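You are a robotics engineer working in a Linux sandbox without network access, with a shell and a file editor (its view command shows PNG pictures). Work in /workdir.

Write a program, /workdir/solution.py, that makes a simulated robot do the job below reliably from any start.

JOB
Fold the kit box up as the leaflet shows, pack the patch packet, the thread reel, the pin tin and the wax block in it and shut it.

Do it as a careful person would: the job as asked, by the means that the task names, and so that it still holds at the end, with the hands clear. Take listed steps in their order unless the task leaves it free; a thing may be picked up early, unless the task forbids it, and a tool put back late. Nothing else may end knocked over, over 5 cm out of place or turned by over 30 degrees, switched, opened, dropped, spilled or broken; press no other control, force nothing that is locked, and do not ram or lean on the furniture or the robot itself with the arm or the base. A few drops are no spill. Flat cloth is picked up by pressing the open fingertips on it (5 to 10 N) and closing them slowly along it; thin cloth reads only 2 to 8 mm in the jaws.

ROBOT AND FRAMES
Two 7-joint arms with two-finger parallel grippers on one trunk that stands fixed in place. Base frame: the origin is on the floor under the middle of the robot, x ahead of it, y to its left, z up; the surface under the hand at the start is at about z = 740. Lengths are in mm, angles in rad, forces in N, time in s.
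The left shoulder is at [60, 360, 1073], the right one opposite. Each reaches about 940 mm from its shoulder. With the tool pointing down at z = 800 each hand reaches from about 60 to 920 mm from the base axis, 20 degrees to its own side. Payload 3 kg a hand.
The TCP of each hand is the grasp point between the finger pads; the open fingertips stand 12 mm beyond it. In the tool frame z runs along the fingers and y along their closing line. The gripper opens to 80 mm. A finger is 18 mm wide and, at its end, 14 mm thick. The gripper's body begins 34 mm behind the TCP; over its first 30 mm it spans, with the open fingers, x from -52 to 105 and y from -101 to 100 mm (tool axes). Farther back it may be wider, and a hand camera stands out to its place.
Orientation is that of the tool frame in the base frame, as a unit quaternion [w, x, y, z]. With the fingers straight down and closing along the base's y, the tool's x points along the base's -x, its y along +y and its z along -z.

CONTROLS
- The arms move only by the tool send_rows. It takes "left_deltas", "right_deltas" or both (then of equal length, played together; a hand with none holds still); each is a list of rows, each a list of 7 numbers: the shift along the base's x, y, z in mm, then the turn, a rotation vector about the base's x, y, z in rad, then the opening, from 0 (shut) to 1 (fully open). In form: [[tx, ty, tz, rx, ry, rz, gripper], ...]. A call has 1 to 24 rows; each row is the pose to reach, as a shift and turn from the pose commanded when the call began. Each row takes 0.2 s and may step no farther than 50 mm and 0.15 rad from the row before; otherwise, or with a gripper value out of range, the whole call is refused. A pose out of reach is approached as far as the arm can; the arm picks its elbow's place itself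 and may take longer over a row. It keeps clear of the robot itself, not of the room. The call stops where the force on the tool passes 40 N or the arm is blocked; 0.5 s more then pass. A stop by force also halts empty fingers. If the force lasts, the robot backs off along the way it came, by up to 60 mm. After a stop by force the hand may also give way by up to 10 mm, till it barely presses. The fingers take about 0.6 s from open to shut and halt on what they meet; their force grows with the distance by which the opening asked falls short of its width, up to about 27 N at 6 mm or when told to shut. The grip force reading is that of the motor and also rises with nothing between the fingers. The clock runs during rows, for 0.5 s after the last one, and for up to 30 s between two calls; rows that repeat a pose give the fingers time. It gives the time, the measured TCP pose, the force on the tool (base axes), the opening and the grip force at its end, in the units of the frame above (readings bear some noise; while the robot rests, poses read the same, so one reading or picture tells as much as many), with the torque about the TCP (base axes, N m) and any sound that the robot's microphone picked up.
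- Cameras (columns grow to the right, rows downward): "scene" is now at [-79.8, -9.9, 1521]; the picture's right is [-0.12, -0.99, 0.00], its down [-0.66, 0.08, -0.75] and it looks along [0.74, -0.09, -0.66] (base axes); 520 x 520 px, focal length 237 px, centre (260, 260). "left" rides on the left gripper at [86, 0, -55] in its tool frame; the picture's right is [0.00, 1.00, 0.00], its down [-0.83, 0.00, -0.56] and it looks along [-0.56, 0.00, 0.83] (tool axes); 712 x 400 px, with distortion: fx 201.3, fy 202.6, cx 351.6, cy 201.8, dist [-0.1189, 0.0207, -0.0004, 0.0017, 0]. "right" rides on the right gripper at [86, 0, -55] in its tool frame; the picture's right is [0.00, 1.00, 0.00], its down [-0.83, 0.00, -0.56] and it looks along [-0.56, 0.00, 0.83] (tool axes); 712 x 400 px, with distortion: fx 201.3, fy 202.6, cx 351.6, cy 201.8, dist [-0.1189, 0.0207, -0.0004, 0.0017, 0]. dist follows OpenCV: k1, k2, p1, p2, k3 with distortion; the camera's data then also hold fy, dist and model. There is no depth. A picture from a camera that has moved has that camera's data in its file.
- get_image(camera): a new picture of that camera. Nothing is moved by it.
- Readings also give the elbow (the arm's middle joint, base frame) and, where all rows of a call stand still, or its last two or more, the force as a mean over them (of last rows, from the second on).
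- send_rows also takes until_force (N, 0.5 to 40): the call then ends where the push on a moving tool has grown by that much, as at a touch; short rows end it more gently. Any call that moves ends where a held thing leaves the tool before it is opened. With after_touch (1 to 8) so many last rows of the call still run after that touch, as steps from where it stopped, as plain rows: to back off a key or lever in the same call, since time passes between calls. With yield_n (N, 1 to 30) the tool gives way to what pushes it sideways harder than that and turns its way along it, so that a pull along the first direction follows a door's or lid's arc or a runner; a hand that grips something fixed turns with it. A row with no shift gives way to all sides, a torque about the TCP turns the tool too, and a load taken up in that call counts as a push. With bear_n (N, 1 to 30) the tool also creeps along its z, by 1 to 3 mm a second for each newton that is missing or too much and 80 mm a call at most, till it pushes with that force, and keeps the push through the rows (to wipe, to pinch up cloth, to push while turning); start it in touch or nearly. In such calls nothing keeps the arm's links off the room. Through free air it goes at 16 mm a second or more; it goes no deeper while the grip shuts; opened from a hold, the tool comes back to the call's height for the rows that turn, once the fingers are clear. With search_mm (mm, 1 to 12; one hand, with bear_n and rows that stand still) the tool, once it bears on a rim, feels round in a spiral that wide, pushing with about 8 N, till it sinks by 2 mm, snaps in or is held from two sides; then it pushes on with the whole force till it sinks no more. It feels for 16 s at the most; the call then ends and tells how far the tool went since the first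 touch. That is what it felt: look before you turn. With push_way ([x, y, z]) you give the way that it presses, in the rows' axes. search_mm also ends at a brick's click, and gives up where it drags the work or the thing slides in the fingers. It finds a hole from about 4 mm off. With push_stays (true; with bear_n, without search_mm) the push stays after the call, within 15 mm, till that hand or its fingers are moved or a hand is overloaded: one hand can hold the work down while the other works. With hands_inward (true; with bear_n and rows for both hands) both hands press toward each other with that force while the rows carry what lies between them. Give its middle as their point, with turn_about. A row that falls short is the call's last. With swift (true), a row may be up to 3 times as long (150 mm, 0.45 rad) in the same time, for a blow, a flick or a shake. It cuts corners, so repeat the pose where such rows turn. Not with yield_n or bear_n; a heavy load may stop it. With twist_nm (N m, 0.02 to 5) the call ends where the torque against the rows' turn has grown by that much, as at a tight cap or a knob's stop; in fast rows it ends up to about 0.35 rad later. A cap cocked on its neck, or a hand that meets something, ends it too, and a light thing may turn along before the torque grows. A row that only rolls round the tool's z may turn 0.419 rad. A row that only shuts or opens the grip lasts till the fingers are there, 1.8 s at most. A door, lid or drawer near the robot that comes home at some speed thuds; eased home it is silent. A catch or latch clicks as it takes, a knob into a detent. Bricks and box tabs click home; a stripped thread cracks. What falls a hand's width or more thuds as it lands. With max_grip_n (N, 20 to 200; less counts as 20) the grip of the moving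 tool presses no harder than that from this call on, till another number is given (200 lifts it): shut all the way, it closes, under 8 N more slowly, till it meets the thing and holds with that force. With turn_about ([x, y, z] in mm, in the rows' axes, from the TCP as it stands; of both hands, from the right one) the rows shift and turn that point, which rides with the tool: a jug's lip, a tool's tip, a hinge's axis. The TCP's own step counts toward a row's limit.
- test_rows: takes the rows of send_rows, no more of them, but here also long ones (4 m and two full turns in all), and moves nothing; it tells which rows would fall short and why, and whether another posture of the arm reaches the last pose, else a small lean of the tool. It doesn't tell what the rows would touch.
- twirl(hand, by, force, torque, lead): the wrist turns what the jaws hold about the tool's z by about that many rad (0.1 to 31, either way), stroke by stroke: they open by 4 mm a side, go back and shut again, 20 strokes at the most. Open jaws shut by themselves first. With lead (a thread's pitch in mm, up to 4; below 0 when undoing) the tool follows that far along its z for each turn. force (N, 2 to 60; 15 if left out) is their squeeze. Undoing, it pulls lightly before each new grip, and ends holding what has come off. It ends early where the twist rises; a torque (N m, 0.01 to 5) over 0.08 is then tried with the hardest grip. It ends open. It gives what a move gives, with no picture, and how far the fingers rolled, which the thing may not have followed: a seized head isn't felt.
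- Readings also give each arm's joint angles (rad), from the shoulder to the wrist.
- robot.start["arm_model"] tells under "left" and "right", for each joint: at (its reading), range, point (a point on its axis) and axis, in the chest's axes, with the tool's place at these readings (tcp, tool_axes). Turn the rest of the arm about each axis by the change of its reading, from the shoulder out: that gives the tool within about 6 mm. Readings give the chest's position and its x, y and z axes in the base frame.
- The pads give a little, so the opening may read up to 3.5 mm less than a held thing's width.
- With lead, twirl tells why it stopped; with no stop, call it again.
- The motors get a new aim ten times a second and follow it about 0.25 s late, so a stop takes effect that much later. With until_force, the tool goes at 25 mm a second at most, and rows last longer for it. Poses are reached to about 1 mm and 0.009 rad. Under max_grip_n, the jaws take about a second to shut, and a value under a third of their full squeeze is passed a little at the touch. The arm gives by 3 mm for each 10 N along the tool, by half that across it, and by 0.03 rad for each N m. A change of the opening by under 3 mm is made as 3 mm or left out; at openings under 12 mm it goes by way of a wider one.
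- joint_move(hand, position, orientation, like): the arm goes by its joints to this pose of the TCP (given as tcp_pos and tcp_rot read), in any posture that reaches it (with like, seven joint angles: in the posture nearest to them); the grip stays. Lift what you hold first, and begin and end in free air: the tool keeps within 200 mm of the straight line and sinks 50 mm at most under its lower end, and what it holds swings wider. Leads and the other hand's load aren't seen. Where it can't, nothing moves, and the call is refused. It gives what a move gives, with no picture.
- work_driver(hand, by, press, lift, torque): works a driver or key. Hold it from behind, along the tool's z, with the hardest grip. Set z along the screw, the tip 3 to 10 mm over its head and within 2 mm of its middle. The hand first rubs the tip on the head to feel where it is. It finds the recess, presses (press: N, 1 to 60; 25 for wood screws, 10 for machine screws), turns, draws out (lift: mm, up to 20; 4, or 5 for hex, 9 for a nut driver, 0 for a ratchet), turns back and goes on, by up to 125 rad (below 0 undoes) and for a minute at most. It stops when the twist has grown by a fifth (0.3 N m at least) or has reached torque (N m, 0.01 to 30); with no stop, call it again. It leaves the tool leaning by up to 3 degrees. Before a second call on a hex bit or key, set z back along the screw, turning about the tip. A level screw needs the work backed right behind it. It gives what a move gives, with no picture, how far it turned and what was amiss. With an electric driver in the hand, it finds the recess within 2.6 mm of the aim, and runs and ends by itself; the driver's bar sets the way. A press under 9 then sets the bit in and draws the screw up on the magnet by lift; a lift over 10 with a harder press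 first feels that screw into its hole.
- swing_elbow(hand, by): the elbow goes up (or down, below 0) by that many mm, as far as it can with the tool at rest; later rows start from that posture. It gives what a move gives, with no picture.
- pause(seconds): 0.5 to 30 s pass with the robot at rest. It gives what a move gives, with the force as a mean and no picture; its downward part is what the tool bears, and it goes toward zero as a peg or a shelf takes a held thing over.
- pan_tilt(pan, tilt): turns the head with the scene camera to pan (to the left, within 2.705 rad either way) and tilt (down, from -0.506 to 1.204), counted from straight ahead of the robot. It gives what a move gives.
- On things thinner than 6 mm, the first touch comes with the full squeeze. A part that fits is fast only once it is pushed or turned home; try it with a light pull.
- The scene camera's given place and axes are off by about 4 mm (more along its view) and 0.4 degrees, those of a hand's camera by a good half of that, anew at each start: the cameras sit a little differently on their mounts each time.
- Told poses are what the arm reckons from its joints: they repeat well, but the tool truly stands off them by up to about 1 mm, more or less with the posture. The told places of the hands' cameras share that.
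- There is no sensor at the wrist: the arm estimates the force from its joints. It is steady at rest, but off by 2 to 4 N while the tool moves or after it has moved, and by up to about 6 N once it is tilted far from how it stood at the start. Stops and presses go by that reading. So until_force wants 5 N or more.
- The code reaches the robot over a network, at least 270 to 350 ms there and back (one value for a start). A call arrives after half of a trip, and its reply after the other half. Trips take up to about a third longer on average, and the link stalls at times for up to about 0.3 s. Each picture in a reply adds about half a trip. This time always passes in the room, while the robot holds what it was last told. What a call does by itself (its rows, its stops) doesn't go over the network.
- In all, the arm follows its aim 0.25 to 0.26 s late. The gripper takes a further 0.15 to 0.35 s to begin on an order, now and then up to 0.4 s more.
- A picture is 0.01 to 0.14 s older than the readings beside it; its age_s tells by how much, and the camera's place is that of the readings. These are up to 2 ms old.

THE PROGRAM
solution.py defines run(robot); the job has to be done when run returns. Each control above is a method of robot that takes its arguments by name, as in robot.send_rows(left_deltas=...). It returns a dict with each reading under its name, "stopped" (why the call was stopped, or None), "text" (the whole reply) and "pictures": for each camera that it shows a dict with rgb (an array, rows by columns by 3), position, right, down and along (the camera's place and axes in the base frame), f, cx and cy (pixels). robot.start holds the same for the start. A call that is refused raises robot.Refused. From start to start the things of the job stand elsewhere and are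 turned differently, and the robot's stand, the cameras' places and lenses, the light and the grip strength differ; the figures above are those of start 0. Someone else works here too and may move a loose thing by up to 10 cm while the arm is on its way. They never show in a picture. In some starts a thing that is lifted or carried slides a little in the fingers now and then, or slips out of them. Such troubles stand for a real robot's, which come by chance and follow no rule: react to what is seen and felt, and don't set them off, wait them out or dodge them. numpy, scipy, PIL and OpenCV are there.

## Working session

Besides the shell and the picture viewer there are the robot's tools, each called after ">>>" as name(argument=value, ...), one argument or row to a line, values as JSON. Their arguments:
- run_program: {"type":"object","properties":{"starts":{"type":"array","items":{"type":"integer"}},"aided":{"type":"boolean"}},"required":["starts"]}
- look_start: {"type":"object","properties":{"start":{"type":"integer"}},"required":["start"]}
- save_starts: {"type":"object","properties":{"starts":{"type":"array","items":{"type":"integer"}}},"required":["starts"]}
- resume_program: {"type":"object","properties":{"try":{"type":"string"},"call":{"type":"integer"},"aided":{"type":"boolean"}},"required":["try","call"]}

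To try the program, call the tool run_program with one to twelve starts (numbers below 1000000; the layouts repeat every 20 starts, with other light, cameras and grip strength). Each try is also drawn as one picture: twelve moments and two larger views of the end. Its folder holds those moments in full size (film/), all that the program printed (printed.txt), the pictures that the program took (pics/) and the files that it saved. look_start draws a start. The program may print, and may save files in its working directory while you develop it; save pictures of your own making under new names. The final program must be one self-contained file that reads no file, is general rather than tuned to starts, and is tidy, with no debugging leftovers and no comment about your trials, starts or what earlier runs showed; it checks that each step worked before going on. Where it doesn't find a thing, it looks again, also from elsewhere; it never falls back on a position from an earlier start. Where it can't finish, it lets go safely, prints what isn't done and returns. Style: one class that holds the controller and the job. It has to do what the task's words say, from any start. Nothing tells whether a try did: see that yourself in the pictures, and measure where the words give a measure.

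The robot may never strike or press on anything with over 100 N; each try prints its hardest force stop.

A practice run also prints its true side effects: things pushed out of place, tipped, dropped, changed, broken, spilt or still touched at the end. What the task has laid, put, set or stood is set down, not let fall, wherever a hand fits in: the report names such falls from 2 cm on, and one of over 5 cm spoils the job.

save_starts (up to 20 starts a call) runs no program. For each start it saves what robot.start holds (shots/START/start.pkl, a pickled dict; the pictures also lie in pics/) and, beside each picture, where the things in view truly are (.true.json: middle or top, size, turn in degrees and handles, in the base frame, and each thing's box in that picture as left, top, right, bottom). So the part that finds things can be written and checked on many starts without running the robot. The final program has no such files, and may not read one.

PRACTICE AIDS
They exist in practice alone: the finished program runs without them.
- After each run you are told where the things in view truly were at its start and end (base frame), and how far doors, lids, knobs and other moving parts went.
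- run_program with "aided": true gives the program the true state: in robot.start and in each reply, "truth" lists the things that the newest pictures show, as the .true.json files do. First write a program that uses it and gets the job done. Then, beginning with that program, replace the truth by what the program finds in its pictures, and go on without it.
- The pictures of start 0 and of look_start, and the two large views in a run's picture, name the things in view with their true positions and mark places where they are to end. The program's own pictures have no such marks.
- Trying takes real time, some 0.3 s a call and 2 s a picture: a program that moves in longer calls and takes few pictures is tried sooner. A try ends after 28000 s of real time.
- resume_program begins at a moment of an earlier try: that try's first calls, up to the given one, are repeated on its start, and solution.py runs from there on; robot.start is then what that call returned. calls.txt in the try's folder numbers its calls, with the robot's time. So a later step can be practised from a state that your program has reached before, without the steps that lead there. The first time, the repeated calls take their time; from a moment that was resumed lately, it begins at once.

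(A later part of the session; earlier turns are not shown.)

View /workdir/v/a.png

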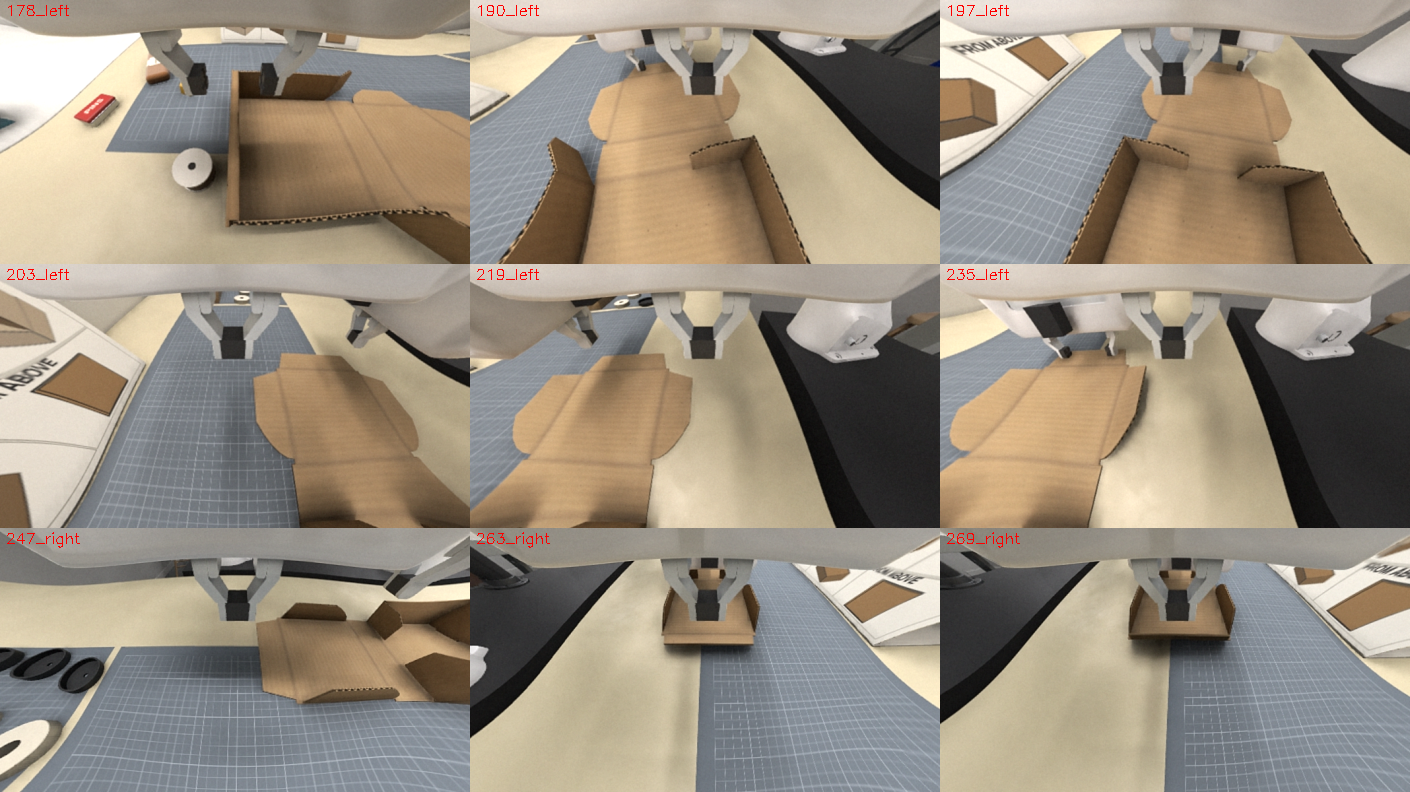

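```bash
cd /workdir && ls && cat core.py
```

```text
L
base.py
core.py
e1.py
e2.py
fake.py
fall.py
geo.py
kin.py
m.py
ops.py
pics
rect.py
runs
shots
sn.py
solution.py
srch.py
start0
tab.py
tabl.py
v
import numpy as np, pickle
from scipy.spatial.transform import Rotation as Rot
np.set_printoptions(precision=1,suppress=True,linewidth=200)
LOG=open('log.txt','w')
def log(*a): LOG.write(' '.join(str(x) for x in a)+'\n'); LOG.flush()
def A(*a): return np.array(a,float)
def rv(v): return Rot.from_rotvec(v).as_matrix()
def Rz(d): return rv([0,0,np.radians(d)])
def sind(d): return np.sin(np.radians(d))
def cosd(d): return np.cos(np.radians(d))
def wrap(d): return (d+180)%360-180
TABLE=740.0
SH={'left':A(60,360),'right':A(60,-360)}
MID={'left':-45,'right':45}
def tool(s):
    """s = x,y,z,azimuth,lean_x,lean_y,opening"""
    return rv(np.radians([-s[5],s[4],0]))@Rz(s[3])@np.diag([1.,-1,-1])
class Stopped(Exception): pass
class C:
    def __init__(s,robot):
        s.robot=robot; s.r=robot.start; s.cmd={}; s.T={}; s.snaps=[]; s.o=A(0,0,TABLE); s.yaw=0
        for h in SH:
            s.cmd[h]=s.measured(h); f=s.r[h+'_contact_force'][2]
            if f>12: s.cmd[h][2]-=(f+1)/2.9
            if s.cmd[h][6]<6: s.cmd[h][6]=0
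            if s.cmd[h][6]>78: s.cmd[h][6]=80
        s.truth(s.r)
    def unwind(s,h,p,az):
        d=SH[h]-p[:2]; mid=np.degrees(np.arctan2(d[1],d[0]))%360+MID[h]
        return mid+wrap(az-mid)
    def measured(s,h):
        q=s.r[h+'_tcp_rot']; R=Rot.from_quat([q[1],q[2],q[3],q[0]]).as_matrix(); p=np.array(s.r[h+'_tcp_pos'])
        up=-R[:,2]; t=np.degrees(np.arccos(np.clip(up[2],-1,1))); l=up[:2]/max(np.hypot(*up[:2]),1e-9)*t
        x=rv(np.radians([l[1],-l[0],0]))@R[:,0]; az=np.degrees(np.arctan2(x[1],x[0]))
        az=s.cmd[h][3]+wrap(az-s.cmd[h][3]) if h in s.cmd else s.unwind(h,p,az)
        return A(*p,az,*l,s.r[h+'_width'])
    def truth(s,r):
        s.last=r.get('truth',[])
        for t in s.last: s.T[t['name']]=t
    def frame(s):
        b=s.T['kit box']; s.o=A(b['centre'][0],b['centre'][1],TABLE); s.yaw=b['yaw']
    def ang(s,n): return s.T['kit box '+n]['now']
    def at(s,h,X,Y,Z,az,g=0,lean=(0,0),pt=(0,0,12)):
        """pose that puts the tool point pt at X,Y,Z of the box frame"""
        B=Rz(s.yaw); p=s.o+B@A(X,Y,Z)
        v=A(*p,s.unwind(h,p,az+s.yaw),*(B[:2,:2]@A(*lean)),g)
        v[:3]-=tool(v)@A(*pt); return v
    def up(s,h,z,g=None):
        v=s.cmd[h].copy(); v[2]=TABLE+z
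        if g is not None: v[6]=g
        return v
    def F(s,h): return Rz(-s.yaw)@np.array(s.r[h+'_contact_force'])
    def snap(s,tag=''):
        out=[]
        for t in s.last:
            if t['name']=='kit box': out.append(f"box{t['centre'][:2]} y{t['yaw']} t{t['tilt']}")
            elif 'now' in t and t['name'].startswith('kit') and abs(t['now'])>1.5: out.append(f"{''.join(w[0] for w in t['name'].split()[2:]).upper()}={t['now']:.0f}")
        log('   #',len(s.snaps),tag,' '.join(out))
        s.snaps.append(dict(tag=tag,T=dict(s.T),m={h:s.measured(h) for h in SH},q={h:s.r[h+'_joint angles'] for h in SH}))
        pickle.dump(s.snaps,open('snaps.pkl','wb'))
    def pic(s,c,tag=''):
        r=s.robot.get_image(camera=c); s.truth(r); s.snap(tag+' pic '+c); return r['pictures'].get(c)
    def path(s,h,wps,v,w):
        a=s.cmd[h]; out=[]
        for b in wps:
            d=b-a; n=max(1,int(np.ceil(max(np.linalg.norm(d[:3])/v,(abs(d[3])+np.hypot(d[4],d[5]))/w)-1e-6)))
            out+=[a+d*k/n for k in range(1,n+1)]; a=b
        return out
    def move(s,left=None,right=None,v=40,w=7.4,tag='',**kw):
        P={h:s.path(h,x,v,w) for h,x in (('left',left),('right',right)) if x is not None}
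        n=max(len(p) for p in P.values())
        for h in P: P[h]+=[P[h][-1]]*(n-len(P[h]))
        for i in range(0,n,24):
            args={}
            for h in P:
                a=s.cmd[h]; R0=tool(a)
                args[h+'_deltas']=[[float(x) for x in (*(b[:3]-a[:3]),*Rot.from_matrix(tool(b)@R0.T).as_rotvec(),np.clip(b[6]/80,0,1))] for b in P[h][i:i+24]]
            if type(s.robot).__name__=='Fake': s.robot.plan({h:P[h][i:i+24] for h in P},tag,s)
            r=s.robot.send_rows(**args,**kw); s.r=r; s.truth(r)
            for h in P:
                s.cmd[h]=P[h][i:i+24][-1].copy(); m=s.measured(h); B=Rz(-s.yaw)
                err=B@(m-s.cmd[h])[:3]
                if r['stopped'] or 'bear_n' in kw: s.cmd[h][:6]=m[:6]
                if tag or r['stopped'] or np.abs(err).max()>8:
                    log(f"{tag} {h[0]} tcp{B@(m[:3]-s.o)} e{err} F{s.F(h)} w={r[h+'_width']} gf={r[h+'_grasp_force']} {(r['stopped'] or '')[:70]}")
            odd=[l for l in r['text'].split('\n') if any(w in l for w in('short','clear','reach','limit','lean')) ]
            if odd: log('    EXTRA',' / '.join(odd)[:400])
            extra={k:r[k] for k in r if not (k.startswith(('left','right','chest','head','stopped','stops so')) or k in('text','t','truth','pictures'))}
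            if extra: log('    EXTRA',extra)
            if r['stopped']:
                if 'until_force' not in kw: s.snap('STOP'); raise Stopped(r['stopped'])
                break
        if tag: s.snap(tag)
        return r
```

```bash
cd /workdir && cat ops.py && cat e1.py && cat e2.py && cat runs/031_start10/calls.txt | tail -80
```

```text
HZ=1.5
def hold(c,h,X,Y,az,g=0,lean=(0,0),pt=(0,0,12),force=23,Z=3):
    P=lambda z:c.at(h,X,Y,Z+z,az,g,lean,pt)
    c.move(**{h:[P(9)]},v=25); f0=c.F(h)[2]
    c.move(**{h:[P(z) for z in (6,4,2.8,2,1.4,.8,.2,-.4,-1,-1.8,-3,-4.5,-6)]}); d=np.clip(6*force/max(c.F(h)[2]-f0,1),3,12)
    c.move(**{h:[P(-d)]},v=2,tag='hold')
def letgo(c,h,z=110):
    c.move(**{h:[c.up(h,c.cmd[h][2]-TABLE+14)]},v=4); c.move(**{h:[c.up(h,z)]})
def best(c,h,X,Y,az):
    """az or az+180, whichever suits the wrist"""
    p=c.at(h,X,Y,0,az)[:2]; d=SH[h]-p; mid=np.degrees(np.arctan2(d[1],d[0]))+MID[h]
    return az if abs(wrap(az+c.yaw-mid))<=90 else az+180
def lift(c,h,k,n,hinge,L,along,az,I=12):
    """raise a flat panel by its cut edge; k holds. n: outward direction"""
    n=A(*n); along=A(*along); k0=c.cmd[k].copy(); N=np.r_[Rz(c.yaw)[:2,:2]@n,0,0,0,0,0]
    def edge(t,i,dz=-.7): return c.at(h,*(n*(hinge+L*cosd(t)-i+14)+along),dz+L*sind(t),az)
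    c.move(**{h:[edge(0,-12,90),edge(0,-12,14)]}); c.move(**{h:[edge(0,-10,4),edge(0,-8,1),edge(0,-6)]},v=2)
    S=[(0,i) for i in np.arange(-4.5,4.6,1.5)]+[(0,7),(2,I-2),(5,I),(9,I),(13,I),(18,I),(24,I),(30,I),(36,I-1),(42,I-2),(48,I-4),(54,I-5),(60,I-6)]
    share=lambda i:max(0,i-3)/2
    c.move(**{h:[edge(t,i-share(i)) for t,i in S],k:[k0+N*share(i) for t,i in S]},tag='lift')
    c.move(**{h:[edge(60,i) for i in(0,-6,-16,-30,-45)],k:[k0]*5}); c.move(**{h:[c.up(h,100)]},tag='rel')
def bend(c,h,n,hinge,L,along,az,top,secs=0,lean=(0,0)):
    n=A(*n); along=A(*along); r=L-10
    def P(d,z,k=0): return c.at(h,*(n*(d+14)+along),z,az,0,A(*lean)*k)
    def push(t):
        k=np.clip((t-60)/60,0,1)
        if t<=90: return P(hinge+L*cosd(t)+1.5*sind(t),max(5,HZ+L*sind(t)-10),k)
        return P(hinge+r*cosd(t)+1.5*sind(t),HZ+r*sind(t)-1.5*cosd(t),k)
    c.move(**{h:[P(hinge+L+10,90),P(hinge+L+10,14)]})
    c.move(**{h:[P(hinge+L+5,5)]+[push(t) for t in np.arange(top,14,-7)[::-1]]},v=8,tag='over')
    if secs: c.robot.pause(seconds=secs)
    c.move(**{h:[push(t) for t in np.arange(top,85,-10)]+[P(hinge+25,r),P(hinge+45,r),P(hinge+45,90)]},v=14,tag='rel')
def rehold(c,h,X,Y,az,g,z=75):
    c.move(**{h:[c.up(h,c.cmd[h][2]-TABLE+14)]},v=4); c.move(**{h:[c.up(h,z),c.at(h,X,Y,z-12,az,g)]}); hold(c,h,X,Y,az,g)
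def ear(c,h,s,e,top,z=17,r=44,secs=0,flip=0,steps=0):
    """s: side (+1 right), e: end (-1 front); the finger's side face stays flat on the ear"""
    def P(t,z=z,off=0):
        u=A(-s*sind(t),e*cosd(t)); m=A(s*cosd(t),e*sind(t))
        d=t-np.clip(t,-25,140); w=9*cosd(d)+14*abs(sind(d))
        v=c.at(h,*(A(s*88,e*78.3)+r*u+m*(1.5+w+off)),z,90-90*s+s*e*60+flip); v[3]+=s*e*(t-d-60); return v
    c.move(**{h:[c.up(h,max(95,c.cmd[h][2]-TABLE)),P(-25,95,24),P(-25,z,24),P(-25,z,4)]}); c.move(**{h:[P(t) for t in(-20,-13,-6)]},v=6)
    if steps:
        for t in range(0,top+1,20): c.move(**{h:[P(max(0,t-14)),P(max(0,t-7)),P(t)]},v=6,tag=f'ear{t}')
    else: c.move(**{h:[P(t) for t in np.linspace(0,top,23)]},v=7,tag='ear')
    if secs: c.robot.pause(seconds=secs)
    c.move(**{h:[P(t) for t in np.linspace(top,78,11)]+[P(78,z,10),P(78,85,10)]},v=25,tag='rel')
    if e>0: return
    N=lambda x,z:c.at(h,s*(88+x+14),e*50,z,90-90*s+s*e*90+flip)
    c.move(**{h:[N(25,75),N(25,36),N(10,36)]},v=25); c.move(**{h:[N(-2.5,36)]*2},v=2,tag='nudge'); c.move(**{h:[N(15,36),N(15,85)]},v=25,tag='rel')

def pinch(c,h,X,Y,z,az,out):
    c.move(**{h:[c.at(h,X+out,Y,90,az,80),c.at(h,X+out,Y,z,az,80)]},v=25)
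    c.move(**{h:[c.at(h,X+out*k,Y,z,az,80*k) for k in np.linspace(1,0,8)]+[c.at(h,X,Y,z,az,0)]*2},tag='pinch')
def carry(c,h,X,Y,z,az,x,y,yaw,g=80):
    """slide the box to a new place by a pinched upright panel"""
    o,y0,az0=c.o.copy(),c.yaw,c.cmd[h][3]; turn=wrap(yaw-y0); P=[]
    for k in np.linspace(0,1,12):
        c.o=o+(A(x,y,TABLE)-o)*k; c.yaw=y0+turn*k; v=c.at(h,X,Y,z+1,az,0); v[3]=az0+turn*k; P.append(v)
    c.move(**{h:P},v=15,w=4,tag='moved')
    if type(c.robot).__name__=='Fake': c.robot.box=[x,y,yaw]
    v=c.cmd[h].copy(); v[6]=g; c.move(**{h:[v]*2}); c.move(**{h:[c.up(h,100)]},tag='free')
def chain(t1,t2,t3):
    d=lambda a:A(-cosd(a),sind(a))
    h2=A(-81.6,HZ)+51*d(t1); h3=h2+6.7*d(t1+t2); f=t1+t2+t3
    return h3,d(f),A(-sind(f),-cosd(f)),A(-81.6,HZ),d(t1),A(-sind(t1),-cosd(t1))
def front(c,h,k,X=18,steps=1):
    lift(c,h,k,(0,-1),132.6,54.9,(X,0),0)
    def P(t1,t23,g=42):
        """the inner finger on the inner wall; the outer one comes to lie on the front wall"""
        h3,d,m,*_=chain(t1,t23*.55,t23*.45); f=t1+t23
        if f<=90: Q=h3+48.2*d+m*1.5; Q[1]=max(5,Q[1]-10); y=Q[0]-14
        elif f<=180: Q=h3+38.2*d+m*1.5; y=Q[0]-14
        else: Q=h3+np.interp(f,[180,260],[24.2,26])*d+m*1.5; y=Q[0]
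        if f>=180: g=y+83.1+3
        return c.at(h,X,y-g/2,Q[1],0,g)
    c.move(**{h:[c.at(h,X,-235,90,0,42),c.at(h,X,-235,14,0,42)]}); c.move(**{h:[c.at(h,X,-230,5,0,42),P(0,10)]},v=4)
    K=[(0,10),(0,30),(10,45),(40,50),(65,52),(85,55),(91,70),(91,89),(90,110),(90,130),(90,150),(90,165),(90,178)]
    for a,b in zip(K,K[1:]):
        c.move(**{h:[P(*(A(*a)+(A(*b)-a)*u)) for u in np.linspace(.25,1,4)]},v=5,tag=f'{b}')
    c.move(**{h:[c.at(h,X,-85,24,0,14),c.at(h,X,-85,6,0,14)]},v=2)
    c.move(**{h:[c.at(h,X,-85,-6,0,14)]*6},v=1,tag='click')
    c.move(**{h:[c.at(h,X,-80,10,0,14),c.at(h,X,-78.3,14,0,40),c.at(h,X,-78.3,14,0,40),c.at(h,X,-78.3,100,0,40)]},v=10,tag='rel')
def bend2(c,h,n,hinge,L,along,az,top,secs=0,half=14,lean=(0,0)):
    """half: how far the pushing face stands from the tool's axis"""
    n=A(*n); along=A(*along); r=L-9
    def P(d,z,k=0): return c.at(h,*(n*(d+half)+along),z,az,0,A(*lean)*k)
    def push(t):
        k=np.clip((t-60)/60,0,1)
        if t<=90: return P(hinge+L*cosd(t)+1.5*sind(t),max(5,HZ+L*sind(t)-9),k)
        return P(hinge+r*cosd(t)+1.5*sind(t),HZ+r*sind(t)-1.5*cosd(t),k)
    c.move(**{h:[P(hinge+L+10,90),P(hinge+L+10,14)]})
    c.move(**{h:[P(hinge+L+5,5)]+[push(t) for t in np.arange(top,14,-8)[::-1]]},v=8,tag='over')
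    if secs: c.robot.pause(seconds=secs)
    c.move(**{h:[push(t) for t in np.arange(top,95,-10)]+[P(hinge+12,r),P(hinge+30,r),P(hinge+30,90)]},v=14,tag='rel')
STAGE=1
OTHER={'left':'right','right':'left'}
def first(c,h,e):
    k=OTHER[h]; aw=90*e; ah=best(c,k,0,-105*e,0)
    c.move(**{k:[c.at(k,-25,-45*e,130,180,0)],h:[c.at(h,165,45*e,130,aw)]})
    c.pic(h); c.frame()
    hold(c,k,-25,-45*e,180,0)
    lift(c,h,k,(1,0),86.5,51.3,(0,45*e),aw)
    rehold(c,k,-20,-105*e,180,80); c.frame()
    bend(c,h,(1,0),86.5,51.3,(0,55*e),aw,100)
    pinch(c,h,86.5,55*e,22,aw,16)
    letgo(c,k,75); y=SH[k][1]*1.1; c.move(**{k:[A(480,y,c.cmd[k][2],*c.cmd[k][3:]),A(450,y,950,c.unwind(k,A(450,y),180),0,0,80)]})
    carry(c,h,86.5,55*e,22,aw,500,-150,180)
    if type(c.robot).__name__=='Fake': c.robot.box=[500,-150,180]
def run(robot):
    c=C(robot)
    if STAGE<1: c.frame(); first(c,*globals().get('FIRST',('left',-1)))
    if 'FIRST' in globals(): return
    if STAGE: c.pic('left'); c.frame()
    c.move(left=[c.at('left',-165,-45,130,270)]); c.move(right=[c.at('right',25,45,130,0,0)])
    c.pic('left'); c.frame()
    hold(c,'right',25,45,0,0)
    lift(c,'left','right',(-1,0),86.5,51.3,(0,-45),270)
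    rehold(c,'right',0,105,0,80); c.pic('right'); c.frame()
    for s in (-1,1): bend(c,'left',(s,0),86.5,51.3,(0,-55),270,139,20,lean=(0,-6))
    for s in (-1,1): ear(c,'left',s,-1,270,140,lean=(0,-15))
    c.move(left=[c.at('left',0,-220,120,270),c.at('left',18,-220,120,360)])
    c.pic('left')
    rehold(c,'right',-55,95,180,80,z=90); c.frame()
    front(c,'left')
    c.pic('left')
def run(robot):
    c=C(robot); c.frame(); L,R='left','right'
    letgo(c,R,130); c.move(right=[c.at(R,-55,200,150,180,80),c.at(R,0,200,150,90,80)])
    c.move(left=[c.at(L,0,-78.3,80,0,40),c.at(L,0,-78.3,22,0,40)],v=20); c.move(left=[c.at(L,0,-78.3,22,0,0)]*3,tag='pinch')
    carry(c,L,0,-78.3,22,0,480,45,180,g=40); c.pic(L); c.frame()
    c.move(right=[c.at(R,0,305,100,90,80)]); hold(c,R,0,305,90,80,(0,8),force=18)
    for s in (1,-1): ear(c,L,s,1,165,flip=180); c.pic(L)
    for s in (-1,1):
        letgo(c,R,90); c.move(right=[c.at(R,0,380,90,90,0)]); c.move(left=[c.at(L,s*151,200,100,270)]); c.move(right=[c.at(R,-30*s,380,90,90+90*s,0),c.at(R,-30*s,288,60,90+90*s,0)]); c.pic(L); c.frame()
        hold(c,R,-30*s,288,90+90*s,0,(-12 if s>0 else 4,0))
        lift(c,L,R,(s,0),82,43,(0,200),270)
    letgo(c,R,90); c.move(right=[c.at(R,0,308,90,90,80)]); hold(c,R,0,308,90,80,(0,10)); c.pic(L); c.frame()
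    bend2(c,L,(1,0),82,43,(0,202),270,176,15,lean=(0,-10))
    bend2(c,L,(-1,0),82,43,(0,202),270,176,0,lean=(0,-10))
    letgo(c,R,100); c.move(right=[c.at(R,-40,360,100,180)],left=[c.at(L,20,165,100,270,0)]); c.pic(R); c.frame()
    hold(c,L,20,165,270,0,(0,-15))
    lift(c,R,L,(0,1),286,42,(-30,0),180)
    letgo(c,L,90); c.move(left=[c.at(L,0,130,90,270,80)],right=[c.at(R,0,360,100,90)]); hold(c,L,0,130,270,80,(0,-8)); c.pic(R); c.frame()
    bend2(c,R,(0,1),286,42,(0,0),90,176,15,half=9)
    c.pic(R)
142 376.0 s send_rows
143 382.1 s send_rows
144 384.6 s send_rows
145 386.3 s send_rows
146 392.0 s send_rows
147 396.3 s send_rows
148 401.6 s send_rows
149 401.9 s get_image
150 407.5 s send_rows
151 409.1 s send_rows
152 414.8 s send_rows
153 419.1 s send_rows
154 424.3 s send_rows
155 424.7 s get_image
156 426.6 s send_rows
157 427.9 s send_rows
158 429.6 s send_rows
159 431.3 s send_rows
160 435.4 s send_rows
161 435.7 s get_image
162 437.2 s send_rows
163 440.7 s send_rows
164 441.8 s send_rows
165 443.3 s send_rows
166 446.2 s send_rows
167 451.1 s send_rows
168 453.0 s send_rows
169 455.0 s send_rows
170 456.7 s send_rows
171 458.1 s send_rows
172 461.6 s send_rows
173 464.2 s send_rows
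174 468.3 s send_rows
175 468.6 s get_image
176 470.1 s send_rows
177 473.5 s send_rows
178 474.6 s send_rows
179 476.8 s send_rows
180 479.7 s send_rows
181 484.6 s send_rows
182 486.4 s send_rows
183 487.7 s send_rows
184 489.4 s send_rows
185 490.7 s send_rows
186 494.3 s send_rows
187 496.0 s send_rows
188 499.4 s send_rows
189 500.5 s send_rows
190 500.9 s get_image
191 502.5 s send_rows
192 508.0 s send_rows
193 523.9 s pause
194 528.1 s send_rows
195 530.8 s send_rows
196 536.3 s send_rows
197 540.7 s send_rows
198 542.4 s send_rows
199 543.6 s send_rows
200 547.3 s send_rows
201 547.7 s get_image
202 549.7 s send_rows
203 553.2 s send_rows
204 554.2 s send_rows
205 555.7 s send_rows
206 558.6 s send_rows
207 563.4 s send_rows
208 565.3 s send_rows
209 566.6 s send_rows
210 568.3 s send_rows
211 569.6 s send_rows
212 573.2 s send_rows
213 574.9 s send_rows
214 578.3 s send_rows
215 579.6 s send_rows
216 580.0 s get_image
217 581.8 s send_rows
218 587.3 s send_rows
219 603.1 s pause
220 607.7 s send_rows
221 608.1 s get_image
```

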